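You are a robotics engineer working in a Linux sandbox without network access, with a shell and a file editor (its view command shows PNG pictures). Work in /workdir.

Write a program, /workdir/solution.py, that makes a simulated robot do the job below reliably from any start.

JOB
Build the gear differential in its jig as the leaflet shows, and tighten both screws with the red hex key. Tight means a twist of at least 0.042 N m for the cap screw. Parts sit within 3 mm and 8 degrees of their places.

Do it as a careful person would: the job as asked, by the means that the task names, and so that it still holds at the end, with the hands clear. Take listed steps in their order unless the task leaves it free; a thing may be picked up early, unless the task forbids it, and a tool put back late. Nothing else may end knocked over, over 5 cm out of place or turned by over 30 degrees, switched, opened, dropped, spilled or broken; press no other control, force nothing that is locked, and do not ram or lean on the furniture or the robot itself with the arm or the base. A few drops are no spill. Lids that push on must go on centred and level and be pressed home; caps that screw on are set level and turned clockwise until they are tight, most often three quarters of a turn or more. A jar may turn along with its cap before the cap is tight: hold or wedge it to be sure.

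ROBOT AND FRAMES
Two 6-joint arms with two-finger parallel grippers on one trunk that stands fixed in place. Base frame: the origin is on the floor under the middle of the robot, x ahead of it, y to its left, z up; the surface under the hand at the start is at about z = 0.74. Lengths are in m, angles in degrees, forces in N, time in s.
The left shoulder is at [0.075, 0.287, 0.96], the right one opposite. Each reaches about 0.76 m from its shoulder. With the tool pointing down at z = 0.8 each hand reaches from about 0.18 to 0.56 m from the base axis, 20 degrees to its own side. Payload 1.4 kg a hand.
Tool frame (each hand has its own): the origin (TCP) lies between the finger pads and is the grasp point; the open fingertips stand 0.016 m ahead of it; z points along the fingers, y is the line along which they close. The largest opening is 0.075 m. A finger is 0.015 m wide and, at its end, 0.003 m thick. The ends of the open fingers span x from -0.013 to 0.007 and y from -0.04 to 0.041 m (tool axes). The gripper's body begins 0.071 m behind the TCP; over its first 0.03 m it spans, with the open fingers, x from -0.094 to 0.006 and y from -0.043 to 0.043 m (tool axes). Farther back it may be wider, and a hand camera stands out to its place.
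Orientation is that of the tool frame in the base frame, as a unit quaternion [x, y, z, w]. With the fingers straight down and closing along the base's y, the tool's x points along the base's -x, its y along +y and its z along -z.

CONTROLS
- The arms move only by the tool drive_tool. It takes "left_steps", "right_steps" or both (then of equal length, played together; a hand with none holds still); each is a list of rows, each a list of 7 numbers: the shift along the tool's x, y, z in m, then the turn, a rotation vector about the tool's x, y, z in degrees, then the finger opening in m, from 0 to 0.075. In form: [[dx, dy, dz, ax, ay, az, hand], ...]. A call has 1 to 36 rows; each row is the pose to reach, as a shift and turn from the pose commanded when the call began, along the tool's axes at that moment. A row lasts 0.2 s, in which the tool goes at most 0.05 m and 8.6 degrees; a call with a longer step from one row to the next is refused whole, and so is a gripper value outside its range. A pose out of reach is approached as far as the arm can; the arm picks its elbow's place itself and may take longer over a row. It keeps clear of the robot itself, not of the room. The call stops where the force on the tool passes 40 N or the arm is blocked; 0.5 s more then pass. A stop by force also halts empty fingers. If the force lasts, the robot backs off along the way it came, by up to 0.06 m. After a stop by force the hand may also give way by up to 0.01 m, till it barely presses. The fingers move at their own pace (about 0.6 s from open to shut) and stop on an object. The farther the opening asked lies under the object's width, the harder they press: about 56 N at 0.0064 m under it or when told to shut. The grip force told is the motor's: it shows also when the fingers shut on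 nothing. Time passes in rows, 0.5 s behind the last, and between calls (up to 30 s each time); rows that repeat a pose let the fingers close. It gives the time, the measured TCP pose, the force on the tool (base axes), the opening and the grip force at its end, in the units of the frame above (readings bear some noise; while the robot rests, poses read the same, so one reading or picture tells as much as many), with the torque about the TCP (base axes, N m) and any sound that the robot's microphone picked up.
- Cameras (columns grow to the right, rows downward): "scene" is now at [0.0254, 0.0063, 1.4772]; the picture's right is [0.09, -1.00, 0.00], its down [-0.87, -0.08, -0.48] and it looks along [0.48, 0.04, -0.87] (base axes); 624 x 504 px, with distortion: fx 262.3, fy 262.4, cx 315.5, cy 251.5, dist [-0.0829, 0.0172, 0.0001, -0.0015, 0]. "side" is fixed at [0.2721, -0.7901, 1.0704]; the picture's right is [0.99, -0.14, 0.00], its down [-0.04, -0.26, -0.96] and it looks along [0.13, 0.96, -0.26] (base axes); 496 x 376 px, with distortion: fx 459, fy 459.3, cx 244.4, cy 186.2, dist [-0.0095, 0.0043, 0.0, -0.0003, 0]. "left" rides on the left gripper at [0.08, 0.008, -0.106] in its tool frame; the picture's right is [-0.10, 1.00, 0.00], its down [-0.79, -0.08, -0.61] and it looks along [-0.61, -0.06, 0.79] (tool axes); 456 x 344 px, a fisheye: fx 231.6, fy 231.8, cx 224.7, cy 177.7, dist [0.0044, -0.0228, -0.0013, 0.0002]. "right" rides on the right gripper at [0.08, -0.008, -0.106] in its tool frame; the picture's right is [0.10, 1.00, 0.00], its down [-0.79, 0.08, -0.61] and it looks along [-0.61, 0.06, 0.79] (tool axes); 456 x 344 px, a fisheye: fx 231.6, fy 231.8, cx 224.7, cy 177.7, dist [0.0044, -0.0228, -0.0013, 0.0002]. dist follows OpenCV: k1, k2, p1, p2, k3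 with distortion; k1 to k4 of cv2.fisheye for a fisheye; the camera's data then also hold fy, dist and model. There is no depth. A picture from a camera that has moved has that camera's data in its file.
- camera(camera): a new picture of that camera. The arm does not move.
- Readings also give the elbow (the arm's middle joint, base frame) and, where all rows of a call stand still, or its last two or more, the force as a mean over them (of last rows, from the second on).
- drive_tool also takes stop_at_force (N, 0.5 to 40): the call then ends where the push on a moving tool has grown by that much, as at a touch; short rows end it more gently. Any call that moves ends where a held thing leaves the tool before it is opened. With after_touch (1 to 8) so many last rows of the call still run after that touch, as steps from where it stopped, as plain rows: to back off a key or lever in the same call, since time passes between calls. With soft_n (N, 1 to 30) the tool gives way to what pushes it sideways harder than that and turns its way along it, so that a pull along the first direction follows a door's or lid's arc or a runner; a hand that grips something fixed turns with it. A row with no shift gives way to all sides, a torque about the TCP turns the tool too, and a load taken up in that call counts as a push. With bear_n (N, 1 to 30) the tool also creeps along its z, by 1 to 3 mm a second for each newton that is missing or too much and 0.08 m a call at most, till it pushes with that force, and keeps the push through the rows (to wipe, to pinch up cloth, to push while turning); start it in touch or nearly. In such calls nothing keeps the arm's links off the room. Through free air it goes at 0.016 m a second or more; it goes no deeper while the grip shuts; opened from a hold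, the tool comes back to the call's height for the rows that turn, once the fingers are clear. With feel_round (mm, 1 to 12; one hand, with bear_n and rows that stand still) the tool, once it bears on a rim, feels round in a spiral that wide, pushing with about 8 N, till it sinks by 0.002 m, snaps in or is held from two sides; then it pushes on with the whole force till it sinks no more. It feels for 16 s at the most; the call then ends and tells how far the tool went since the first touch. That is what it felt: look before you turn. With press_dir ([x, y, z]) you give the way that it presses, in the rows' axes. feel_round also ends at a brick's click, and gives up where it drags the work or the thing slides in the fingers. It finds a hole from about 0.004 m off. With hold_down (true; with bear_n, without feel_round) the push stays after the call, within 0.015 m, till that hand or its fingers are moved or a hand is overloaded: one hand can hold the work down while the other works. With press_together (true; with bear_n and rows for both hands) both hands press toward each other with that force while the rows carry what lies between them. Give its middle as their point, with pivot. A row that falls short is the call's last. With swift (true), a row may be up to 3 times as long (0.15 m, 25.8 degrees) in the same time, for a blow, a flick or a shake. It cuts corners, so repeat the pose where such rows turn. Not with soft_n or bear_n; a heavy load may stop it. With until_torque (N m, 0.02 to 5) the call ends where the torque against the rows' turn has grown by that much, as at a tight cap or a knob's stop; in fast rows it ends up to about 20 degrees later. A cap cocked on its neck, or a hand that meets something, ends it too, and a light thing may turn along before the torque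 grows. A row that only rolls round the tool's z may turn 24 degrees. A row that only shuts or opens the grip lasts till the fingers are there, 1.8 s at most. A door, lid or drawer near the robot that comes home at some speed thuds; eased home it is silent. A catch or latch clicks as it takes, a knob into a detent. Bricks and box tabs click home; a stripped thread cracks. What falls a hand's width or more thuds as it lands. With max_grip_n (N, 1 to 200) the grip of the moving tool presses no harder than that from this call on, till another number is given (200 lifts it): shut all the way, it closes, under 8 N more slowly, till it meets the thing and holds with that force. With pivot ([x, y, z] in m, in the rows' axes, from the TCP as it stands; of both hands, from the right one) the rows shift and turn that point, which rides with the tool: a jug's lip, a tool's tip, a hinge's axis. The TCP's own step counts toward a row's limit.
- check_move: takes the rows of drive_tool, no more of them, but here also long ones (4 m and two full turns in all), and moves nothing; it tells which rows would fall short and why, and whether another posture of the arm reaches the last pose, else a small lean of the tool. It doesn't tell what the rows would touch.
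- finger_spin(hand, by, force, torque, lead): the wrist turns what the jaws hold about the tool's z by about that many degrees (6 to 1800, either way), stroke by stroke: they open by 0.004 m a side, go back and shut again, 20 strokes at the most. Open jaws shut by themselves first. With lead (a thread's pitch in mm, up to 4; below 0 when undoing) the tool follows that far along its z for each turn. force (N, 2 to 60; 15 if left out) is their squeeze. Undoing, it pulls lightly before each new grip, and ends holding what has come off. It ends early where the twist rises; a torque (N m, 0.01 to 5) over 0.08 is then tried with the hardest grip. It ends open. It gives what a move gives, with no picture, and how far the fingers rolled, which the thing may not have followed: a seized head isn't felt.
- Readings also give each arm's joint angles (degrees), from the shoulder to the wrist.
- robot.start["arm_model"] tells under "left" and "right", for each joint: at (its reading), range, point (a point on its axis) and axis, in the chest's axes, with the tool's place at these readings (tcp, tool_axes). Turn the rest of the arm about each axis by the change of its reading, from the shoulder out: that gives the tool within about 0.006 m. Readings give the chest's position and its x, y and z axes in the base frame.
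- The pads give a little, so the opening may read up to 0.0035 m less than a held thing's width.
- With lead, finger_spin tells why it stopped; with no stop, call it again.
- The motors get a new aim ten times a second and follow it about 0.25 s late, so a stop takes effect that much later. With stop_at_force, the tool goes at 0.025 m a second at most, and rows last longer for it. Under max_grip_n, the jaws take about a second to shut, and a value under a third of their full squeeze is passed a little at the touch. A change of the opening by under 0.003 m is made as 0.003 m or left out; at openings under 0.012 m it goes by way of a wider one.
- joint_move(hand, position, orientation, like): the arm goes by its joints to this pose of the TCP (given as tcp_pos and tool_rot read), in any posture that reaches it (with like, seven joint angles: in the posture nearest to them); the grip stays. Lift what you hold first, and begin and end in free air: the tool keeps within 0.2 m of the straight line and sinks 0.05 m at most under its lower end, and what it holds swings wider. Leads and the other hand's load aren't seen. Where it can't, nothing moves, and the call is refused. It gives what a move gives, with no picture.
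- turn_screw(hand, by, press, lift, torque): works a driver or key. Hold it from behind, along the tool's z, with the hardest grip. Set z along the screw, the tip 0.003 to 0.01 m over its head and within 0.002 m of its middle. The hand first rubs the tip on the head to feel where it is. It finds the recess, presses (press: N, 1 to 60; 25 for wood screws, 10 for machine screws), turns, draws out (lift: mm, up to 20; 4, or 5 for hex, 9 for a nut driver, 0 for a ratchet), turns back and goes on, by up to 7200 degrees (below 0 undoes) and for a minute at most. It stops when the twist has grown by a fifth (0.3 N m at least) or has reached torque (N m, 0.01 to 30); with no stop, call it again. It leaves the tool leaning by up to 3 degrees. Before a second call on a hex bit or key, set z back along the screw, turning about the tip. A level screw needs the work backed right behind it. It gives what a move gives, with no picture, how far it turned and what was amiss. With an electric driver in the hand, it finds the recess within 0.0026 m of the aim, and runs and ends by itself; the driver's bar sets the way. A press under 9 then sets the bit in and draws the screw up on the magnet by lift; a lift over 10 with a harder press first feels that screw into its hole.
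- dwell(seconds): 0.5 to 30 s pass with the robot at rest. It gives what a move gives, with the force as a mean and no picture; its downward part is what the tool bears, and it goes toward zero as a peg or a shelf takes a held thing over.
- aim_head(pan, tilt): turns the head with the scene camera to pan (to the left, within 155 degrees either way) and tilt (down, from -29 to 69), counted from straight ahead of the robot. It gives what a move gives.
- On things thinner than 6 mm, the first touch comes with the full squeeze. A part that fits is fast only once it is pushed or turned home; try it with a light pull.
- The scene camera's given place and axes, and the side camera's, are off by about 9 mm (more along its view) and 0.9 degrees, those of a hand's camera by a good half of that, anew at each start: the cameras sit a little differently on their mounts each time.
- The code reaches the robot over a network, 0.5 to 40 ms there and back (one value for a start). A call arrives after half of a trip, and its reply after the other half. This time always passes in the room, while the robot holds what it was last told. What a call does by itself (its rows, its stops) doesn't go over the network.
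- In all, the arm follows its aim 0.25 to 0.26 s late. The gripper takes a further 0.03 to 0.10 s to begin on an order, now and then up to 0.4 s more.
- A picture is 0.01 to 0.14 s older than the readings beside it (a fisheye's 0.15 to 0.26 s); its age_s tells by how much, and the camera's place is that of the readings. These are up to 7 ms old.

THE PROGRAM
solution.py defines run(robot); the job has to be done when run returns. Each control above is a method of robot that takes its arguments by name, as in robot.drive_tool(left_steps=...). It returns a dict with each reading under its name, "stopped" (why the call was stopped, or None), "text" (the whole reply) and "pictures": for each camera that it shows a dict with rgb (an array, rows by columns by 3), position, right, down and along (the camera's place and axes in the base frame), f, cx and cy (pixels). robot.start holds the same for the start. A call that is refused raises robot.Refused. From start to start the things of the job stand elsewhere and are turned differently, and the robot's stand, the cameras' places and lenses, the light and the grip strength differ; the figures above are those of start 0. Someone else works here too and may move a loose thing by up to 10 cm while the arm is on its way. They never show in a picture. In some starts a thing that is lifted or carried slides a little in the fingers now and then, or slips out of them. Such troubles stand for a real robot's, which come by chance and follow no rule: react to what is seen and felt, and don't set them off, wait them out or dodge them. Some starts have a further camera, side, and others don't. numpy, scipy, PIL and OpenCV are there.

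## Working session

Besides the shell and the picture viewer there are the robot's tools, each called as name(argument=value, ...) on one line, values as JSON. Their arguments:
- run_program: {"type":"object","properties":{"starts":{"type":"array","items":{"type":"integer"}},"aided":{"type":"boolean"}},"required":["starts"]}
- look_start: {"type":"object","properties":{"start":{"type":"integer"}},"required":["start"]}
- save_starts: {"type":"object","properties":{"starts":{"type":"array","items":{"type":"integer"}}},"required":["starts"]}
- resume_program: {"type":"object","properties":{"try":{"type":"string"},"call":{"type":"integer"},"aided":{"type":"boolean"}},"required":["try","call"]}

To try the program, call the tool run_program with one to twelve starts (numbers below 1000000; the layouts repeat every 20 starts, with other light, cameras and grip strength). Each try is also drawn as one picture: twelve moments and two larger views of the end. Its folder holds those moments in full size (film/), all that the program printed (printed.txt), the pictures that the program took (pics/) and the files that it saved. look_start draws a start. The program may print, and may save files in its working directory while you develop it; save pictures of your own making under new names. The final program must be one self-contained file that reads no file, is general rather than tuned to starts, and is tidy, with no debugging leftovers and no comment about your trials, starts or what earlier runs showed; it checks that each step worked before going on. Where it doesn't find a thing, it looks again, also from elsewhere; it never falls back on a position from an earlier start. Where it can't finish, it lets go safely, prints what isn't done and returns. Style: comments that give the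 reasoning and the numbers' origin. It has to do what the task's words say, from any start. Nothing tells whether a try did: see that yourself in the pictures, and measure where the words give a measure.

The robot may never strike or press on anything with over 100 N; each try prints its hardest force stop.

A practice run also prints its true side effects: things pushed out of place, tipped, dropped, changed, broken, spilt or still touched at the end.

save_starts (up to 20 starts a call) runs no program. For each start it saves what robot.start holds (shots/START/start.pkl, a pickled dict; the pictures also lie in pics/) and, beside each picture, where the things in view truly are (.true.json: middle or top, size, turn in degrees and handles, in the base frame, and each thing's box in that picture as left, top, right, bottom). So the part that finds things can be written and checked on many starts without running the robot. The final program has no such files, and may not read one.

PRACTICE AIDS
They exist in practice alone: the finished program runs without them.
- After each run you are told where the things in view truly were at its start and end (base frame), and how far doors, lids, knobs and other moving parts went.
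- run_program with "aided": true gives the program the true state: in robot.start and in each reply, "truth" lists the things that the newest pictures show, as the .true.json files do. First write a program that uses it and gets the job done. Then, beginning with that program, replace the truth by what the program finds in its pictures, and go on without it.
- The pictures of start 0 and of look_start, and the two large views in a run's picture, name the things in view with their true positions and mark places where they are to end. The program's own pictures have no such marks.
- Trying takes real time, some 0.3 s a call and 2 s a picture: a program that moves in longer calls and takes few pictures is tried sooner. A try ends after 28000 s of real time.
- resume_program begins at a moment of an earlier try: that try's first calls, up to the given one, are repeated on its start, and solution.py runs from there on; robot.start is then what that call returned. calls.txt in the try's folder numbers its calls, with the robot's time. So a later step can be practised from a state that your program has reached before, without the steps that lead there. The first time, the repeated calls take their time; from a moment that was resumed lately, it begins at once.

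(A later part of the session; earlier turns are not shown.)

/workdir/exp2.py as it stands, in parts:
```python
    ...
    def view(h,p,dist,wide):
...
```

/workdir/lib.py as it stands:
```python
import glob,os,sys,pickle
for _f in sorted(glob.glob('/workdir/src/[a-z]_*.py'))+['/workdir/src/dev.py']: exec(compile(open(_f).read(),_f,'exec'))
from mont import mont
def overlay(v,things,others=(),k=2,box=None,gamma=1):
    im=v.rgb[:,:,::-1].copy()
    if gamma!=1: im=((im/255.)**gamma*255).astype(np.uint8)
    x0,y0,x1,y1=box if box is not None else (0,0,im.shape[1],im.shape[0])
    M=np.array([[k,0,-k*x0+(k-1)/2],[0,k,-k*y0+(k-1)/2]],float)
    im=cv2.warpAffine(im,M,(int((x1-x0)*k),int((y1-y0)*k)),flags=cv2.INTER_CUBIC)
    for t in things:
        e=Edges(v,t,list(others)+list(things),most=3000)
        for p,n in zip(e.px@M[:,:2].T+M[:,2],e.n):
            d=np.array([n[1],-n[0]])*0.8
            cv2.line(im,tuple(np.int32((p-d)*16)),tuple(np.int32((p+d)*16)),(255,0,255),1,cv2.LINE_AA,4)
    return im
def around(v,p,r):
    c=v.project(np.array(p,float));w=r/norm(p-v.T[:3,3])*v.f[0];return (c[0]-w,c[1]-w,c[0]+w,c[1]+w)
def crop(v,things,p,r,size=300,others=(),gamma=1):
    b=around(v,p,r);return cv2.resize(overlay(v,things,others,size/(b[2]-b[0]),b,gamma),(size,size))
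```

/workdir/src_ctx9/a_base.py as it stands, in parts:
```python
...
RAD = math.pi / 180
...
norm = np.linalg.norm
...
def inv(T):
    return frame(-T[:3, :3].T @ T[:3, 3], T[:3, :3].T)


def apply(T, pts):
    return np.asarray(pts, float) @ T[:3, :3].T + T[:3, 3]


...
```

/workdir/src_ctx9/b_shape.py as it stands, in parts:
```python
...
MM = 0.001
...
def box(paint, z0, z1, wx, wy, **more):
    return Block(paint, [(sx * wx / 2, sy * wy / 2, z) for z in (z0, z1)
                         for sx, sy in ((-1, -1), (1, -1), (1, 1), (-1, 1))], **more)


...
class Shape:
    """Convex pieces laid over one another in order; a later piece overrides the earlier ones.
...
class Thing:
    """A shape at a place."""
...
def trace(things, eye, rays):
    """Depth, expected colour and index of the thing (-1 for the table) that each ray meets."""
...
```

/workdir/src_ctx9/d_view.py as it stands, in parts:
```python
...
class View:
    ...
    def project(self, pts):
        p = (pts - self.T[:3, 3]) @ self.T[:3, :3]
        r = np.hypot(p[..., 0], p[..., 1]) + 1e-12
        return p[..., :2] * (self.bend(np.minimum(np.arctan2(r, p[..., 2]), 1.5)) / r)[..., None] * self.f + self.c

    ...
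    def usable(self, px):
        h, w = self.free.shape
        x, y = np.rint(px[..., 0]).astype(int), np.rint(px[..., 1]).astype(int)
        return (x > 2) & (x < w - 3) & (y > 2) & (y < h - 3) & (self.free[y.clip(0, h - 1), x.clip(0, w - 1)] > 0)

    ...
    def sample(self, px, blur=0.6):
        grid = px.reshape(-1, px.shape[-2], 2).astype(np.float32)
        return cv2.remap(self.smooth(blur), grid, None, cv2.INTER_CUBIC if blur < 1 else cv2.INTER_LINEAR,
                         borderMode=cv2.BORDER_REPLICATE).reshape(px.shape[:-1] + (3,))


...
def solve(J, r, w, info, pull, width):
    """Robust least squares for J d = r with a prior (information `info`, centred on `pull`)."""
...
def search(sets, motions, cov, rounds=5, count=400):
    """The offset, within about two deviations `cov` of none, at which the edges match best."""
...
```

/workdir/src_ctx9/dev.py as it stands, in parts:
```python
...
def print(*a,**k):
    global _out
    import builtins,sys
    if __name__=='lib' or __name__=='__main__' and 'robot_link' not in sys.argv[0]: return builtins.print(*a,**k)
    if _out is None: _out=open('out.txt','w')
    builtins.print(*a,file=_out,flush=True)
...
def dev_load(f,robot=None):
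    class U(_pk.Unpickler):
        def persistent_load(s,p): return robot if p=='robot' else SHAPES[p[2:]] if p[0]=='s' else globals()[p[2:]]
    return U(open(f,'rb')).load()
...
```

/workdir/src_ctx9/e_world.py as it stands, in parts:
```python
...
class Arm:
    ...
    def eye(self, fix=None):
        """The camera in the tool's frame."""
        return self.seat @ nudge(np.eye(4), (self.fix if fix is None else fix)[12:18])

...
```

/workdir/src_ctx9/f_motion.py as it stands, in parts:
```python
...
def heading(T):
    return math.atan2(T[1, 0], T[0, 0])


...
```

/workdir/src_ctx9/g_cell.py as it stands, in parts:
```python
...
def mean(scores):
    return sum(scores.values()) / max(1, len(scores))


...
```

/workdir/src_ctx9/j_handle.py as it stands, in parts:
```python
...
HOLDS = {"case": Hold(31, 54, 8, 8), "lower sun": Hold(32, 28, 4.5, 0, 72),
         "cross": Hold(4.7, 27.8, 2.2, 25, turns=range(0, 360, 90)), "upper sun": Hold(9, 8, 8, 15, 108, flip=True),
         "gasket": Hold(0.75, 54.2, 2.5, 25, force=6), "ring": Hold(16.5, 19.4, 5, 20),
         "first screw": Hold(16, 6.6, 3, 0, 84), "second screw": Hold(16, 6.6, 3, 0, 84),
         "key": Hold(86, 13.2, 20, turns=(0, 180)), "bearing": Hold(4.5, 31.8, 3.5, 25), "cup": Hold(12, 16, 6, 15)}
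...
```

```bash
cd /workdir; cat > t44.py <<'E'
from lib import *
import sys
HANDLE = Shape([box("red", 77, 95.4, 57.3, 16)], 6)
def crept(view, first, key, tool):
    px = np.stack(np.indices(view.free.shape)[::-1], -1)[::2, ::2].reshape(-1, 2).astype(float)
    px = px[view.usable(px)]
    rays = view.rays(px)
    depth, _, which = trace([Thing("handle", HANDLE, key.T), view.own_f], view.T[:3, 3], rays)
    px, pts = px[which == 0], (view.T[:3, 3] + depth[:, None] * rays)[which == 0]
    pivot = apply(key.T, HOLDS["key"].point)
    ways = np.stack([0 * pts + tool[:3, 0], 0 * pts + tool[:3, 2], np.cross(tool[:3, 1], pts - pivot)])
    flow = np.stack([view.project(pts + 1e-5 * way) - px for way in ways], -1) / 1e-5
    def red(v, at):
        r, g, _ = np.moveaxis(v.sample(at[None], 1.2)[0], -1, 0)
        return ((r - g) / (r + g + 20)).clip(0.1, 0.45)
    d, was = np.zeros(3), red(first, px)
    for _ in range(12):
        at = px + flow @ d
        slope = np.stack([red(view, at + e) - red(view, at - e) for e in 0.5 * np.eye(2)], -1)
        J, r = np.einsum("ni,nij->nj", slope, flow), was - red(view, at)
        w = 1 / (1 + (r / 0.04) ** 2) / 0.03 ** 2
        info = np.diag(np.array([2 * MM, 2 * MM, 4 * RAD]) ** -2.0)
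        H = J.T @ (J * w[:, None]) + info
        d += np.linalg.solve(H, J.T @ (w * r) - info @ d)
    arm = key.T[:3, 3] - pivot
    tip = d[0] * tool[:3, 0] + d[1] * tool[:3, 2] + d[2] * np.cross(tool[:3, 1], arm)
    return d, tip @ tool[:3, :3], np.sqrt(np.mean((flow @ d) ** 2)), len(px), np.sqrt(np.mean(r**2))
run=sys.argv[1];prev=None
for f in sorted(glob.glob('runs/%s/v/*.pkl'%run)):
    i=int(f[-8:-4])
    if i<int(sys.argv[2]) or i>int(sys.argv[3]): continue
    v,th,w,tool=dev_load(f);T={t.name:t for t in th}
    if 'key' not in T or norm(T['key'].T[:3,3]-tool[:3,3])>0.12 or 'key' not in w: continue
    v.own_f=[t for t in v.own if 'fingers' in t.name and norm(t.T-tool)<0.01][0]
    g=inv(tool)@T['key'].T
    if prev:
        d,tip,m,n,e=crept(v,prev[0],T['key'],tool)
        print(i,'%4.0f'%(heading(T['key'].T)/RAD),(d*[1e3,1e3,57.3]).round(2),'tip',(tip*1e3).round(1)[::2],'px %.2f'%m,n,'%.3f'%e,'| believed',((g-prev[1])[:3,3]*1e3).round(1) if norm(g-prev[1])>1e-3 else '')
    if not prev or m>0.3 or len(sys.argv)>4: prev=v,g
    else: prev=prev[0],g
E
python3 t44.py 037_start102 480 900
```

```text
483   91 [ 5.18 -9.3   4.22] tip [11.5 -9.8] px 3.51 886 0.091 | believed [-1.2  1.6 -2.9]
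486   92 [-0.7   1.08 -0.05] tip [-0.8  1.1] px 0.27 860 0.076 | believed [-1.2 -0.5  0.6]
488   92 [-0.95  1.36 -0.11] tip [-1.1  1.4] px 0.32 860 0.075 | believed 
490 -135 [ 0.85 -1.09 -0.19] tip [ 0.6 -1.1] px 0.36 860 0.057 | believed 
492 -134 [ 0.1  -0.06  0.24] tip [ 0.5 -0.1] px 0.05 860 0.011 | believed 
495 -134 [ 0.25 -0.28  0.27] tip [ 0.6 -0.3] px 0.07 882 0.013 | believed [-1.3 -1.1 -1.1]
498  -47 [ 0.07 -0.36 -0.57] tip [-0.8 -0.3] px 0.21 882 0.045 | believed 
501  -48 [ 0.07 -0.37 -0.56] tip [-0.8 -0.3] px 0.21 869 0.043 | believed [-0.4  0.3  0.7]
504  -76 [0.21 0.18 1.68] tip [2.7 0.1] px 0.46 871 0.054 | believed 
513  -47 [-0.38 -0.26 -2.37] tip [-3.9 -0.1] px 0.62 874 0.027 | believed 
527  -47 [ 0.03 -0.04  0.06] tip [ 0.1 -0. ] px 0.01 874 0.010 | believed 
542  -47 [-0.02  0.02  0.06] tip [0.1 0. ] px 0.03 874 0.010 | believed 
555  -46 [ 0.08 -0.11  0.1 ] tip [ 0.2 -0.1] px 0.03 876 0.014 | believed 
570  -47 [-0.03  0.02 -0.05] tip [-0.1  0. ] px 0.01 876 0.011 | believed 
583  -46 [-0.01  0.02  0.02] tip [0. 0.] px 0.01 876 0.010 | believed 
597  -47 [-0.08  1.73 -2.84] tip [-4.3  1.9] px 2.39 876 0.020 | believed 
604  -41 [-0.05  0.03 -0.07] tip [-0.2  0. ] px 0.02 876 0.018 | believed 
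612  -53 [-0.03  0.32  0.76] tip [1.1 0.3] px 0.24 876 0.016 | believed 
620 -137 [0.16 0.04 0.42] tip [0.8 0. ] px 0.14 876 0.044 | believed 
623 -136 [ 0.22 -0.02  0.44] tip [ 0.9 -0. ] px 0.15 875 0.045 | believed [-2.8 -0.3  1.3]
626  -47 [-0.05  0.21  0.38] tip [0.5 0.2] px 0.13 875 0.013 | believed 
629  -47 [-0.01  0.08  0.13] tip [0.2 0.1] px 0.05 871 0.015 | believed [-0.7  0.4  0.1]
632  -76 [0.58 0.24 3.31] tip [5.5 0.2] px 0.79 871 0.028 | believed 
638  -47 [-0.38 -0.17 -2.26] tip [-3.8 -0.1] px 0.54 870 0.024 | believed 
648  -41 [ 0.05 -0.25 -0.48] tip [-0.7 -0.2] px 0.16 870 0.017 | believed 
655  -53 [-0.04  0.18  0.37] tip [0.5 0.2] px 0.12 871 0.015 | believed 
669  -46 [-0.   -0.1  -0.25] tip [-0.4 -0.1] px 0.08 871 0.012 | believed 
683  -47 [-0.05 -0.03 -0.22] tip [-0.4 -0. ] px 0.06 871 0.011 | believed 
694  -40 [-0.15 -0.15 -0.84] tip [-1.4 -0.1] px 0.22 872 0.017 | believed 
699  -53 [-0.03  0.05  0.14] tip [0.2 0. ] px 0.05 872 0.014 | believed 
713  -46 [-0.04 -0.06 -0.15] tip [-0.3 -0.1] px 0.06 871 0.012 | believed 
734  -46 [-0.07 -0.02 -0.2 ] tip [-0.4 -0. ] px 0.06 871 0.013 | believed 
741  -40 [ 0.07 -0.39 -0.72] tip [-1.  -0.4] px 0.24 871 0.018 | believed 
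747  -51 [-0.06 -0.   -0.11] tip [-0.2 -0. ] px 0.05 871 0.013 | believed 
753 -136 [-0.07  0.09 -0.27] tip [-0.5  0.1] px 0.10 872 0.044 | believed 
756 -136 [-0.01  0.02 -0.25] tip [-0.4  0. ] px 0.10 881 0.044 | believed [ 0.9 -0.4 -0.2]
759  -47 [-0.21  0.06 -0.43] tip [-0.8  0.1] px 0.12 881 0.015 | believed 
762  -47 [-0.28  0.11 -0.56] tip [-1.1  0.1] px 0.14 873 0.015 | believed [-0.9  0.3  0.2]
765  -76 [ 0.42 -0.09  1.63] tip [ 2.9 -0.1] px 0.36 874 0.025 | believed 
771  -46 [-0.41 -0.07 -2.  ] tip [-3.4 -0.1] px 0.46 872 0.027 | believed 
777  -40 [ 0.12 -0.25 -0.22] tip [-0.2 -0.2] px 0.10 872 0.015 | believed 
784  -52 [-0.11  0.13  0.07] tip [0.  0.1] px 0.06 871 0.017 | believed 
792  -46 [-0.17  0.09 -0.26] tip [-0.6  0.1] px 0.07 871 0.013 | believed 
799  -40 [ 0.14 -0.3  -0.34] tip [-0.4 -0.3] px 0.14 872 0.018 | believed 
805  -51 [-0.1   0.12  0.04] tip [-0.   0.1] px 0.06 872 0.017 | believed 
815  -46 [-0.06  0.02 -0.24] tip [-0.4  0. ] px 0.05 872 0.010 | believed 
821 -136 [-0.02  0.02 -0.25] tip [-0.4  0. ] px 0.09 872 0.047 | believed 
824 -136 [-0.06  0.05 -0.4 ] tip [-0.7  0.1] px 0.13 876 0.048 | believed [ 0.5 -0.3 -0.4]
827  -47 [-0.14  0.03 -0.39] tip [-0.7  0. ] px 0.09 876 0.014 | believed 
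830  -47 [-0.18  0.08 -0.46] tip [-0.9  0.1] px 0.09 874 0.016 | believed [-0.5  0.2  0.3]
833  -76 [0.32 0.09 1.66] tip [2.8 0.1] px 0.39 874 0.025 | believed 
838  -96 [-0.03  0.07  0.02] tip [-0.   0.1] px 0.02 874 0.021 | believed 
845  -60 [-0.14 -0.13 -1.05] tip [-1.7 -0.1] px 0.26 874 0.022 | believed 
854  -82 [-0.31  2.11 -3.16] tip [-5.1  2.1] px 2.43 875 0.020 | believed 
868  -46 [-0.22 -0.26 -1.39] tip [-2.3 -0.2] px 0.36 875 0.033 | believed 
876  -40 [-0.15 -0.05 -0.64] tip [-1.1 -0. ] px 0.16 875 0.015 | believed 
885  -52 [-0.17  0.14 -0.14] tip [-0.4  0.1] px 0.06 875 0.015 | believed 
892 -137 [-0.05 -0.11 -0.4 ] tip [-0.6 -0.1] px 0.11 875 0.044 | believed 
895 -136 [ 0.07 -0.27 -0.16] tip [-0.2 -0.3] px 0.13 866 0.045 | believed [-2.7 -0.2  1.4]
898 -177 [-0.13  0.09 -0.74] tip [-1.2  0. ] px 0.20 865 0.062 | believed 
```

```bash
cd /workdir; for f in runs/03[67]*/out.txt; do awk -v f=$f '/^plan /{p=$2" "$3} /^gripped/{g=NR} /^in hand/{h=NR} /drive_tool\] stopped.*held thing left/{print f, p, "afterlift:" (h>g), substr($0,1,50); c=6} c>0 && /THING/{print "     ",substr($0,1,110); c=0}' $f; done; sed -n '/^plan case/,$p' runs/037_start113/out.txt | head -5; grep -v "^ look\|spot\|pose" runs/037_start113/out.txt | cut -c1-170 | head -60
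```

```text
runs/036_start81/out.txt ring right afterlift:1   [350 drive_tool] stopped in row 7 (right hand): 
        THING ring found 0.91 [427.5 -70.  753.2] tilt 11 yaw 26 | truth [-0.5 -0.   1.8] tilt 9 yaw 116
runs/036_start81/out.txt first screw afterlift:1   [432 drive_tool] stopped in row 6 (right hand): 
        THING first screw found 0.91 [ 309.4 -237.2  747.8] tilt 11 yaw 1 | truth [-0.4  0.2  9.2] tilt 180 yaw 145 
runs/037_start102/out.txt ring right afterlift:0   [307 drive_tool] stopped in row 8 (right hand): 
        THING ring found 1.08 [ 431.5 -202.8  756.5] tilt 0 yaw 42 | truth [ 0.5 -0.2  1.5] tilt 0 yaw 43
runs/037_start103/out.txt cross right afterlift:0   [129 drive_tool] stopped in row 7 (right hand): 
        THING cross found 0.72 [415.1  73.2 748.8] tilt 21 yaw 29 | truth [-0.1  0.8  2.2] tilt 24 yaw 28
runs/037_start103/out.txt cross right afterlift:1   [165 drive_tool] stopped in row 6 (right hand): 
        THING cross found 0.84 [426.   96.  753.3] tilt 0 yaw 7 | truth [-0.  -0.   1.7] tilt 4 yaw 8
runs/037_start104/out.txt ring right afterlift:0   [305 drive_tool] stopped in row 9 (right hand): 
        THING ring found 1.02 [ 565.8 -156.8  757.3] tilt 17 yaw -15 | truth [-0.8 -0.2  0.7] tilt 16 yaw -15
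runs/037_start119/out.txt key right afterlift:1   [958 drive_tool] stopped in row 5 (right hand): 
        THING key found 0.87 [547.1  76.2 746.2] tilt 91 yaw -7 | truth [-0.1 -1.2  0.8] tilt 90 yaw 173
marks [(array([352.5, -20.3]), np.float64(0.1)), (array([341.6, 190.4]), np.float64(-1.5)), (array([ 336.2, -214.9]), np.float64(2.4))]
marks [(array([351.7, -20.2]), np.float64(0.1)), (array([340.8, 189.8]), np.float64(-1.5)), (array([ 335.4, -214.3]), np.float64(2.5))]
   relocate 0.53 0.81
  THING key found 0.94 [ 395.  -269.2  793.7] tilt 1 yaw 92 | truth [0.  0.2 1.3] tilt 0 yaw -88
  THING case found 0.87 [229.  267.  761.6] tilt 38 yaw 85 | truth [0.  0.  0.4] tilt 38 yaw -95
  THING gasket found 1.08 [ 291.2 -179.9  757. ] tilt 0 yaw 2 | truth [-0.2 -0.1  1. ] tilt 0 yaw -88
  THING bearing found 0.96 [ 280.8 -250.6  759.7] tilt 0 yaw -0 | truth [ 0.2 -0.4  0.3] tilt 0 yaw -88
  THING ring found 1.09 [ 396.8 -140.9  758.1] tilt 1 yaw 12 | truth [ 0.2 -0.1 -0.1] tilt 0 yaw -78
  THING cross found 0.87 [381.4  84.7 751.3] tilt 25 yaw 65 | truth [-0.4  0.3 -0.3] tilt 25 yaw 65
  THING lower sun found 0.80 [320.5 250.8 766.7] tilt 0 yaw 0 | truth [0.5 0.2 0.3] tilt 0 yaw -110
  THING upper sun found 0.93 [401.4 232.6 765.8] tilt 180 yaw -60 | truth [-0.4  0.4  1.2] tilt 180 yaw -92
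     lying cup [0.892 0.645] 22 0
  THING cup found 0.86 [458.7 278.8 750.7] tilt 0 yaw 44 | truth [-0.7 -0.8  0.3] tilt 0 yaw -44
  THING first screw found 0.97 [ 348.9 -340.4  747.5] tilt 0 yaw -0 | truth [ 0.1 -0.6  1.5] tilt 0 yaw 68
  THING second screw found 1.14 [ 264.1 -315.4  755.6] tilt 0 yaw 0 | truth [ 0.9 -0.6  1.4] tilt 0 yaw -145
=== CHECKPOINT stock call 29 t 65.3 real 228 cpu 65 MB 316
   relocate 0.46 0.46
   relocate 0.47 0.47
  THING case found 0.97 [229.1 266.8 761.4] tilt 37 yaw 85 | truth [-0.1  0.2  0.6] tilt 38 yaw -95
no grip on the case; trying again
  THING case found 0.96 [229.1 266.8 761.3] tilt 37 yaw 85 | truth [-0.1  0.2  0.7] tilt 38 yaw -95
no grip on the case; trying again
   relocate 0.47 0.47
  THING case found 0.95 [229.2 266.8 761.1] tilt 37 yaw 85 | truth [-0.2  0.2  0.9] tilt 38 yaw -95
no grip on the case; trying again
  THING case found 0.97 [229.1 266.7 761.3] tilt 37 yaw 85 | truth [-0.1  0.3  0.7] tilt 38 yaw -95
Stopped, as no grip on the case. Not done: case, lower sun, cross, upper sun, gasket, ring, first screw, second screw, first screw tight, second screw tight, key back, be
```

```bash
cd /workdir; cat > t45.py <<'E'
import glob,re
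for f in sorted(glob.glob('runs/03[67]*/out.txt')):
    ids=[];stock=False
    for l in open(f):
        if 'CHECKPOINT stock' in l: stock=True;ids=[]
        m=re.match(r' look (\d+)',l)
        if m: ids.append(int(m[1]))
        if l.startswith(('plan','===')) or 'trying again' in l or 'set down' in l: ids=[]
        if 'THING' in l and 'found' in l:
            m=re.search(r'tilt (\d+).*tilt (\d+)',l)
            if 'BAD' in l or m and abs(int(m[1])-int(m[2]))>3: print(f[5:-8],ids[-5:] if stock else 'stock',re.sub(' +',' ',l.strip()[6:]))
E
python3 t45.py | grep -v "119.*key" | cut -c1-175
```

```text
036_start81 stock cross found 0.75 [459.5 141.5 747.6] tilt 9 yaw 55 | truth [0.5 0.5 0.4] tilt 5 yaw 54
036_start81 [124, 126, 128] cross found 0.72 [459.5 141.4 747.8] tilt 9 yaw 54 | truth [0.5 0.6 0.2] tilt 5 yaw 54
036_start81 [437, 439, 441, 443] first screw found 0.91 [ 309.4 -237.2 747.8] tilt 11 yaw 1 | truth [-0.4 0.2 9.2] tilt 180 yaw 145 BAD
036_start81 [441, 443, 445, 447, 449] first screw found 0.65 [ 304.4 -237.1 745.8] tilt 33 yaw 0 | truth [ 4.6 0.1 11.2] tilt 180 yaw 145 BAD
036_start81 [452, 454, 456] first screw found 0.79 [ 308.4 -231.1 746.7] tilt 53 yaw -1 | truth [ 0.6 -5.9 10.3] tilt 180 yaw 145 BAD
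036_start82 stock cup found 0.67 [236. 176.8 746.7] tilt 95 yaw 100 | truth [-0. 0.2 1.3] tilt 88 yaw -96 BAD
036_start82 [1067, 1069, 1071] cup found 0.53 [235.8 177. 747.7] tilt 92 yaw 88 | truth [0.2 0. 0.3] tilt 88 yaw -96
036_start82 [1074, 1076, 1078] cup found 0.48 [235.1 181.2 750.5] tilt 93 yaw -116 | truth [ 0.9 -4.2 -2.5] tilt 88 yaw -96 BAD
036_start82 [1081, 1083, 1085] cup found 0.52 [235.9 181. 750. ] tilt 93 yaw 85 | truth [ 0.1 -4. -2. ] tilt 88 yaw -96 BAD
036_start82 [1356, 1358, 1360, 1362, 1364] cup found 0.58 [231.6 181.7 748.2] tilt 95 yaw 95 | truth [ 0.4 0.3 -0.2] tilt 88 yaw -94 BAD
036_start82 [1383, 1385, 1388, 1390, 1392] cup found 0.51 [232.3 181.7 747.7] tilt 96 yaw 84 | truth [-0.3 0.3 0.3] tilt 88 yaw -94 BAD
036_start86 stock cup found 0.48 [514.4 427.3 753.2] tilt 28 yaw 100 | truth [ 3.6 3.7 -5.2] tilt 90 yaw -5 BAD
036_start86 [2505, 2507, 2509] key found 0.75 [583.4 14.9 748.7] tilt 94 yaw 83 | truth [-1.4 0.1 -1.7] tilt 90 yaw 84
036_start86 [2512, 2514, 2516] key found 0.77 [583.3 15.1 748.9] tilt 94 yaw 83 | truth [-1.3 -0.1 -1.9] tilt 90 yaw 84
036_start95 [549, 551, 553] key found 0.95 [ 430.3 -285.4 793.3] tilt 11 yaw 90 | truth [-9.3 0.4 1.7] tilt 0 yaw -90 BAD
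036_start95 [2588, 2590, 2592] bearing found 0.72 [ 309. -262.9 759.2] tilt 8 yaw 1 | truth [ 1. -1.1 0.8] tilt 0 yaw -89 BAD
036_start99 [1545, 1547, 1549] cup found 0.54 [305.4 166.2 750.2] tilt 84 yaw -7 | truth [-1.4 -0.2 -2.2] tilt 88 yaw -17
037_start102 [194, 196, 198, 200, 202] upper sun found 0.65 [360.1 204. 766. ] tilt 166 yaw -58 | truth [-0.1 4. 1. ] tilt 180 yaw -85 BAD
037_start103 stock second screw found 0.97 [ 420.9 -342.9 747.7] tilt 8 yaw -1 | truth [ 0.1 -0.1 1.3] tilt 0 yaw 178 BAD
037_start103 [171, 173, 175, 177] cross found 0.84 [426. 96. 753.3] tilt 0 yaw 7 | truth [-0. -0. 1.7] tilt 4 yaw 8
037_start103 [175, 177, 179, 181, 183] cross found 0.81 [425.8 96. 754.2] tilt 0 yaw 8 | truth [0.2 0. 0.8] tilt 4 yaw 8
037_start106 stock upper sun found 0.80 [497.6 376.3 765.9] tilt 170 yaw -179 | truth [1.4 0.7 1.1] tilt 180 yaw -92 BAD
037_start106 [139, 141, 143, 145, 147] lower sun found 0.64 [406.8 448.1 762.2] tilt 165 yaw -180 | truth [ 2.2 -1.1 -3.2] tilt 180 yaw -75 BAD
037_start109 [227, 229, 231, 233, 235] upper sun found 0.54 [581.4 63.4 749.3] tilt 74 yaw -15 | truth [-126.4 56.6 27.7] tilt 0 yaw 26 BAD
037_start109 [323, 325, 327, 329, 331] upper sun found 0.53 [579.9 63.1 750.4] tilt 74 yaw -17 | truth [-124.9 56.9 26.6] tilt 0 yaw 26 BAD
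037_start109 [359, 361, 363, 365, 367] upper sun found 0.55 [583.2 63.6 749.2] tilt 74 yaw -13 | truth [-128.2 56.4 27.8] tilt 0 yaw 26 BAD
037_start109 [455, 457, 459, 461, 463] upper sun found 0.56 [581.9 63.9 748.8] tilt 72 yaw -14 | truth [-126.9 56.1 28.2] tilt 0 yaw 26 BAD
037_start109 [491, 493, 495, 497, 499] upper sun found 0.50 [580.2 63.3 750. ] tilt 74 yaw -10 | truth [-125.2 56.7 27. ] tilt 0 yaw 26 BAD
037_start109 [527, 529, 531, 533, 535] upper sun found 0.57 [584.2 64. 749.2] tilt 74 yaw -15 | truth [-129.2 56. 27.8] tilt 0 yaw 26 BAD
037_start109 [564, 566, 568, 570, 572] upper sun found 0.46 [558.9 49.5 761. ] tilt 21 yaw -3 | truth [-103.9 70.5 16. ] tilt 0 yaw 26 BAD
037_start109 [600, 602, 604, 606, 608] upper sun found 0.49 [580.9 63.6 749.4] tilt 74 yaw -13 | truth [-125.9 56.4 27.6] tilt 0 yaw 26 BAD
037_start109 [636, 638, 640, 642, 644] upper sun found 0.56 [580.9 62.9 750.3] tilt 72 yaw -7 | truth [-125.9 57.1 26.7] tilt 0 yaw 26 BAD
037_start111 stock lower sun found 0.64 [312.4 275.7 761. ] tilt 19 yaw 1 | truth [-1.4 3.3 -2. ] tilt 0 yaw 84 BAD
037_start118 stock second screw found 0.82 [ 586.9 -286.6 748.6] tilt 9 yaw 0 | truth [ 0.1 -0.4 0.4] tilt 0 yaw -13 BAD
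037_start118 [659, 661, 663] key found 0.68 [ 519.4 -272.1 793.6] tilt 10 yaw 91 | truth [-7.4 -0.9 1.4] tilt 0 yaw -89 BAD
037_start119 stock second screw found 0.85 [ 355. -290.9 747.3] tilt 19 yaw -0 | truth [-1. 1.9 1.7] tilt 0 yaw 167 BAD
```

```bash
cd /workdir; wc -l src/*; cat src/a_base.py src/l_key.py
```

```text
   141 src/a_base.py
   208 src/b_shape.py
    71 src/c_models.py
   222 src/d_view.py
   100 src/dev.py
   218 src/e_world.py
   229 src/f_motion.py
   235 src/g_cell.py
   381 src/h_find.py
   141 src/i_stock.py
   346 src/j_handle.py
   216 src/k_fit.py
   240 src/l_key.py
    77 src/m_job.py
  2825 total
import collections
import itertools
import math

import numpy as np
import cv2
from scipy.spatial.transform import Rotation

RAD = math.pi / 180
X, Y, Z = np.eye(3)
norm = np.linalg.norm


def unit(v):
    v = np.asarray(v, float)
    return v / (norm(v, axis=-1, keepdims=True) + 1e-12)


def rot(v):
    """Rotation matrix of a rotation vector in radians."""
    return cv2.Rodrigues(np.asarray(v, float))[0]


def rotvec(R):
    return Rotation.from_matrix(R[:3, :3]).as_rotvec()


def frame(p=(0, 0, 0), R=None):
    T = np.eye(4)
    T[:3, 3] = p
    if R is not None:
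        T[:3, :3] = R
    return T


def inv(T):
    return frame(-T[:3, :3].T @ T[:3, 3], T[:3, :3].T)


def apply(T, pts):
    return np.asarray(pts, float) @ T[:3, :3].T + T[:3, 3]


def rx(a):
    c, s = math.cos(a), math.sin(a)
    return np.array([[1, 0, 0], [0, c, -s], [0, s, c]])


def ry(a):
    c, s = math.cos(a), math.sin(a)
    return np.array([[c, 0, s], [0, 1, 0], [-s, 0, c]])


def rz(a):
    c, s = math.cos(a), math.sin(a)
    return np.array([[c, -s, 0], [s, c, 0], [0, 0, 1]])


def wrap(a, period=2 * math.pi):
    return (a + period / 2) % period - period / 2


def nudge(T, d):
    """T shifted by d[:3] and turned about its own origin by d[3:], in the outer axes."""
    return frame(T[:3, 3] + d[:3], rot(d[3:6]) @ T[:3, :3])


def gap(A, B):
    """The d for which nudge(B, d) is A."""
    return np.r_[A[:3, 3] - B[:3, 3], rotvec(A[:3, :3] @ B[:3, :3].T)]


class Chain:
    """Kinematics of one arm, with the link lengths taken from the robot's arm model.

    Joint vectors are in radians and mirrored for the left arm, so both arms share one set of
    formulas: azimuth, shoulder, elbow, wrist pitch, wrist swing (0 is straight) and roll.
    """

    def __init__(self, start, hand):
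        m = start["arm_model"][hand]
        P, A = np.array(m["point"]), np.array(m["axis"])
        self.sign = np.array([1, 1, 1, 1, 1, 1] if A[0][2] > 0 else [-1, 1, 1, 1, -1, -1], float)
        self.base = np.array([P[0][0], P[0][1], P[1][2]]) + np.round(start["chest position"], 3)
        wrist = P[5] + A[5] * np.linalg.lstsq(np.c_[A[5], -A[6]], P[6] - P[5], rcond=None)[0][0]
        self.l = np.round([norm((P[1] - P[0])[:2]), norm(P[3] - P[1]), norm(P[4] - P[3]), norm(wrist - P[4])], 4)
        self.tip = np.array(m["tool_axes"]) @ (np.array(m["tcp"]) - wrist)
        fore = P[4] - P[3]
        self.crank = (m["at"][1] + m["at"][3]) * RAD - math.atan2(norm(fore[:2]), fore[2])
        ends = np.array([self.joints(e) for e in np.array(m["range"]).T])
        self.lo, self.hi = ends.min(0), ends.max(0)
        # Swung farther inward, the forearm would meet the trunk.
        (self.hi if hand == "right" else self.lo)[0] = -math.copysign(75 * RAD, self.base[1])

    def joints(self, reading):
        q = np.array(reading, float)[[0, 1, 3, 4, 5, 6]]
        q[4] -= 90
        return q * self.sign * RAD

    def reading(self, q):
        q = q / self.sign / RAD
        return [q[0], q[1], 0.0, q[2], q[3], q[4] + 90, q[5]]

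    def links(self, q):
        """The tool's frame, and a point on and the direction of each joint's axis."""
        R1 = rz(q[0])
        out, side = R1[:, 0], R1[:, 1]
        pts = [self.base, self.base + self.l[0] * out]
        for length, a in zip(self.l[1:], (q[1], q[1] + q[2] - self.crank, q[1] + q[2] + q[3])):
            pts.append(pts[-1] + length * (math.sin(a) * out + math.cos(a) * Z))
        R4 = R1 @ ry(q[1] + q[2] + q[3])
        R = R4 @ rx(q[4]) @ rz(q[5])
        return (frame(pts[4] + R @ self.tip, R), np.array(pts + [pts[4]]),
                np.array([Z, side, side, side, R4[:, 0], R[:, 2]]))

    def fk(self, q):
        return self.links(q)[0]

    def jacobian(self, q):
        T, pts, axes = self.links(q)
        return np.vstack([np.cross(axes, T[:3, 3] - pts).T, axes.T])

    def ik(self, T):
        """Elbow-up joints for the tool frame T (limits unchecked), or None beyond the arm's length."""
        R = T[:3, :3]
        w = T[:3, 3] - R @ self.tip - self.base
        az = math.atan2(w[1], w[0])
        S = rz(-az) @ R
        swing = -math.asin(max(-1, min(1, S[1, 2])))
        pitch = math.atan2(S[0, 2], S[2, 2]) % (2 * math.pi)
        roll = math.atan2(S[1, 0], S[1, 1])
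        u = math.hypot(w[0], w[1]) - self.l[0] - self.l[3] * math.sin(pitch)
        v = w[2] - self.l[3] * math.cos(pitch)
        a, b = self.l[1:3]
        c = (u * u + v * v - a * a - b * b) / (2 * a * b)
        if abs(c) >= 1:
            return None
        bend = math.acos(c)
        q2 = math.atan2(u, v) - math.atan2(b * math.sin(bend), a + b * c)
        q3 = bend + self.crank
        return np.array([az, q2, q3, pitch - q2 - q3, swing, roll])


# ---------------------------------------------------------------------------- tightening

SCREW_RUN = 4.5 * MM  # from the start of its thread to tight
THREAD = 0.7 * MM / (2 * math.pi)  # advance per radian
SOCKET = 2.3 * MM  # how much lower the key reads in a screw's socket than on its head
YIELD = 1.8 * MM  # how much lower than it is a key reads while the soft arm presses it on
SIXTH = 60 * RAD  # the key fits again after this turn, give or take 10 degrees
LEEWAY = 6 * RAD  # tried to either side of the heading at which the key should fit
# The wrist gives by a degree for each 0.175 N m, and that lag is read more surely than the torque. This much of
# it, twice running, is four times the twist that is asked for and a third of what the thread bears.
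TIGHT = 1.1 * RAD


class Thread:
    """What has been felt of one screw."""

    def __init__(self):
        self.head = -YIELD * Z  # where the key reads on the middle of the head, against the head before it is run down
        self.phase = None  # a heading at which the key fits the socket
        self.turned = 0
        self.lags = []  # (heading, lag) of the turning key; a loose screw leaves only the arm's own friction
        self.strained = 0  # how often in a row the lag has been that of a tight screw
        self.doubted = False

    def run(self):
        """The share of its way that the screw has gone, by the count of its turns."""
        return self.turned * THREAD / SCREW_RUN

    def usual(self, angle):
        near = [lag for at, lag in self.lags if abs(wrap(at - angle)) < 16 * RAD]
        return min(np.median(near), 0.8 * RAD) if len(near) > 2 else 0.3 * RAD

    def offer(self, misses, start):
        """The heading, near `start` or up to a sixth past it, and the shift at which the key is tried next."""
        if self.phase is not None and misses < 10:
            angle = start + wrap(self.phase - start, SIXTH) + (0, LEEWAY, -LEEWAY)[misses % 3]
        else:
            angle = start - 23 * RAD * misses % SIXTH
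        return angle - SIXTH * (angle > start + LEEWAY + 3 * RAD), OFFERS[max(0, misses % 17 - 2) % len(OFFERS)]


class Tightener(Fitter):
    """Works the screws with the key: strokes, with the key lifted out and turned back between them."""

    def __init__(self, robot):
        super().__init__(robot)
        self.threads = {name: Thread() for name in SCREWS}

    def head(self, name):
        """The top of a screw that stands on the start of its thread."""
        return apply(self.seat(name), SHAPES["screw"].hi * Z)

    def sweep(self, hand, grip, name, margin, careful=False):
        """The headings (start, end) of the longest stroke of whole sixths that a hand can make on a screw, or None."""
        key, top, fine = self.things["key"], self.head(name), []
        skip = name, "ring", "case", "gasket", "left", "right"
        for angle in np.arange(0, 360, 5) * RAD:
            low, high = (hand.joints_for(frame(top + up * Z, rz(angle)) @ grip, margin) for up in (-0.008, 0.008))
            fine.append(low is not None and high is not None and abs(low[4]) < 70 * RAD
                        and (not careful or self.room(hand, low, None, (key, inv(grip)), skip, 0.007) > 0.005))
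        count, first = max((len(list(itertools.takewhile(bool, (fine * 2)[i:i + 72]))), i) for i in range(72))
        middle, half = (first + (count - 1) / 2) * 5 * RAD - LEEWAY / 4, (count - 2) // 12 * SIXTH / 2
        return (middle + half, middle - half) if half > 0 else None

    def key_hand(self):
        return self.world.grips["key"][0] if "key" in self.world.grips else None

    def fetch_key(self):
        """Takes the key with the lean that gives the longest strokes on both screws. Returns the hand."""
        key, rated = self.study("key"), {}
        if "key" not in self.fits:
            board = self.things["flange board"]
            self.fits["key"] = Fit(board.name, spot(*KEY_TUBE, 7.9) @ frame(R=rz(heading(key.T) - heading(board.T))), 1, [35.5], 10)
        if key.T[2, 2] < 0.7:
            self.put_in("key")
            key = self.study("key")
        home = lifted(self.seat("key"), self.fits["key"].drop)

        def uses(hand, grip):
            way = hand, *grip[2, :3].round(3)
            if way not in rated:
                # The strokes should stay well within the arm's range, also if the key comes to sit a little askew.
                strokes = [self.sweep(hand, grip @ frame(R=ry(askew * RAD)), name, margin * RAD)
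                           for name in SCREWS for askew, margin in ((0, 5), (-4, 8), (4, 8))]
                costs = [1.5 / (stroke[0] - stroke[1]) if stroke else 3 for stroke in strokes]
                rated[way] = sum(costs) if all(strokes[::3]) else math.inf
            cost = rated[way] + self.strain(hand, home @ grip, lifted(home @ grip, 0.045))
            return [(cost, home)] * int(cost < math.inf)

        plan = self.plan(key, uses)
        if plan is None:
            raise Trouble("no grip on the key reaches the screws")
        self.take(key, plan)
        return plan.hand

    def return_key(self):
        hand = self.key_hand()
        if hand:
            self.insert(hand, "key", 0)
            self.inspect(hand, "key")
        else:
            self.put_in("key")

    def keyed(self, hand, tip, angle):
        """The tool's pose with the key upright, at that heading and with its tip at that point."""
        return frame(tip, rz(angle)) @ inv(self.load(hand)[1])

    def swing(self, hand, tip, angle, ends):
        """Takes the key round to a heading between the `ends` of its stroke, with its tip at that point."""
        middle = np.mean(ends)
        angles = np.linspace(middle + wrap(heading(self.things["key"].T) - middle), angle, 30)
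        hand.glide(hand.follow(self.keyed(hand, tip, between) for between in angles), 0.04)

    def gauge(self, hand, name):
        """Measures the key in the fingers, over a screw, and returns the ends of the stroke that it allows.

        The other hand sees it from the side only, so it is shown to it at two headings.
        """
        def ends():
            grip = inv(self.load(hand)[1])
            found = self.sweep(hand, grip, name, 6.5 * RAD, True) or self.sweep(hand, grip, name, 4.5 * RAD, True)
            if found is None:
                self.return_key()
                raise Trouble(f"the key has no room to turn the {name}")
            return found

        tip, stroke = self.head(name) + 0.008 * Z, ends()
        low, high = (self.keyed(hand, tip + up * Z, np.mean(stroke)) for up in (0, 0.025))
        if norm(self.things["key"].T[:3, 3] - tip) > 0.03:
            self.park(self.other(hand))
            self.travel(hand, low if hand.joints_for(high) is None else high)
            self.watch(hand)
            hand.slide(low, 0.01)
        else:
            self.swing(hand, tip, np.mean(stroke), stroke)
        self.observe(hand, tip + 0.03 * Z)
        stroke = ends()
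        self.swing(hand, tip, stroke[0], stroke)
        self.observe(hand, tip + 0.03 * Z, 0.1)
        print("sweep", name, hand.name, np.round(np.array(stroke) / RAD))  #dev
        return stroke

    def feel(self, hand, name, shift, angle, ends, height=3.3 * MM):
        """Sets the key down on a screw, off its middle by `shift`. Returns where it reads against the head."""
        key, thread = self.things["key"], self.threads[name]

        def aim():
            return self.head(name) + thread.head + shift

        self.swing(hand, aim() + (height + 0.003) * Z, angle, ends)
        self.line_up(hand, lambda: self.keyed(hand, aim(), angle), np.zeros(3),
                     np.r_[0.25 * MM, 0.25 * MM, 0.7 * MM, RAD, RAD, 2 * RAD], height, 1)
        hover = key.T[:3, 3] - aim()  #dev
        hand.touch_down(key.T[:3, 3], key.T[2, 3] - aim()[2], 3)
        print(" feel %4.0f %4.0f" % (angle / RAD, heading(key.T) / RAD), "head", (thread.head * 1e3).round(1), "shift", (shift * 1e3).round(1), "hover", (hover * 1e3).round(1), "off", ((key.T[:3, 3] - aim() + shift) * 1e3).round(1))  #dev
        return key.T[:3, 3] - aim() + shift

    def draw(self, hand, name):
        """Lifts the key straight off a screw."""
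        clear = (self.head(name) + self.threads[name].head)[2] + 0.0035
        for _ in range(3):
            if self.things["key"].T[2, 3] < clear:
                hand.slide(lifted(hand.tool(), clear + 0.0025 - self.things["key"].T[2, 3]), 0.004, False)

    def lag(self, hand, angle):
        """How far the key is short of a heading.

        A tip that is held to one side also turns the wrist, but not about the line from the tip to the wrist.
        """
        key = self.things["key"]
        line = apply(hand.tool(), -hand.chain.tip) - key.T[:3, 3]
        return rotvec(key.T[:3, :3] @ rz(-angle)) @ line / line[2]

    def stroke(self, hand, name, angle, end):
        """Turns the key, in its socket, from one heading to another or until the screw is tight.

        Returns whether it stayed in the socket.
        """
        key, thread, origin = self.things["key"], self.threads[name], self.head(name)
        step, inside, lags = SIXTH / 2, True, []
        while inside and thread.strained < 2 and angle > end + RAD:
            step = angle - end if angle - step < end + 8 * RAD else step
            tip = np.r_[(origin + thread.head)[:2], key.T[2, 3]]
            hand.press_round(self.keyed(hand, tip, angle), tip, 0, -step, 4)
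            angle, thread.turned, thread.head[2] = angle - step, thread.turned + step, thread.head[2] - THREAD * step
            off = key.T[:3, 3] - origin - thread.head
            # The arm's errors change by up to 5 mm along a stroke.
            inside = abs(off[2] + SOCKET) < 1.8 * MM and norm(off[:2]) < 8 * MM
            lags.append((angle, self.lag(hand, angle)))
            # A screw that can't be down yet has to resist twice as hard to count as tight.
            excess = (lags[-1][1] - thread.usual(angle)) / (1 if thread.run() > 0.7 else 2)
            thread.strained = thread.strained + 1 if excess > TIGHT else 0
            step = 12 * RAD if excess > TIGHT / 2 else SIXTH / 2
            print("    %4.0f" % (angle / RAD), (off * 1e3).round(1), "lag %.2f ex %.2f" % (lags[-1][1] / RAD, excess / RAD), "in" * int(inside), hand.force, hand.torque)  #dev
        thread.lags += lags
        # The twist is taken off before the key is drawn, or it would lift the case with it.
        hand.press_round(hand.tool(), key.T[:3, 3], 0, 2 * RAD + 3 * np.clip(self.lag(hand, angle), 0, 2.5 * RAD), 0)
        thread.phase = heading(key.T) if inside else None
        return inside

    def tighten(self, name):
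        """Runs a screw down until it is tight.

        Nothing shows whether the key is in the socket but its height, so each time it has been measured anew it
        first feels for the rim of the head.
        """
        hand, thread = self.key_hand() or self.fetch_key(), self.threads[name]
        thread.strained = misses = patience = 0
        most = max(thread.run(), 0.85) + 0.25
        while thread.strained < 2 and misses < 34 and thread.run() < most:
            if patience <= 0:
                ends, patience = self.gauge(hand, name), 7
                thread.head = -(YIELD + min(thread.run(), 1) * SCREW_RUN) * Z
                rim = 1.8 * MM * unit((self.head(name) - self.things["ring"].centre()) * [1, 1, 0])
                thread.head[2] += max(-2 * MM, self.feel(hand, name, rim, ends[0] - SIXTH / 2, ends, 5 * MM)[2])
                self.draw(hand, name)
            angle, shift = thread.offer(misses, ends[0])
            off = self.feel(hand, name, shift, angle, ends)
            misses, patience = misses + 1, patience - 1
            if off[2] < -SOCKET - 1.2 * MM:
                patience = 0
            elif off[2] < -0.6 * SOCKET:
                thread.head += np.r_[0.3 * off[:2] + 0.3 * shift[:2], 0.4 * (off[2] + SOCKET)]
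                thread.head[:2] = thread.head[:2].clip(-1.5 * MM, 1.5 * MM)
                misses, patience = (0, 3) if self.stroke(hand, name, angle, ends[1] - LEEWAY / 2) else (misses, 0)
                self.unsettle(0.2)
            else:
                thread.head[2] += max(0, off[2])
            self.draw(hand, name)
            print("   misses %d run %.2f" % (misses, thread.run()))  #dev
            dev_screw(self, name)  #dev
        hand.withdraw(lifted(hand.tool(), 0.03))
        if thread.strained < 2:
            raise Trouble(f"the {name} does not get tight")
        if thread.run() < 0.7 and not thread.doubted:
            thread.doubted = True
            raise Trouble(f"the {name} binds while it stands high")
        self.things[name].T = lifted(self.things[name].T, -SCREW_RUN)
```

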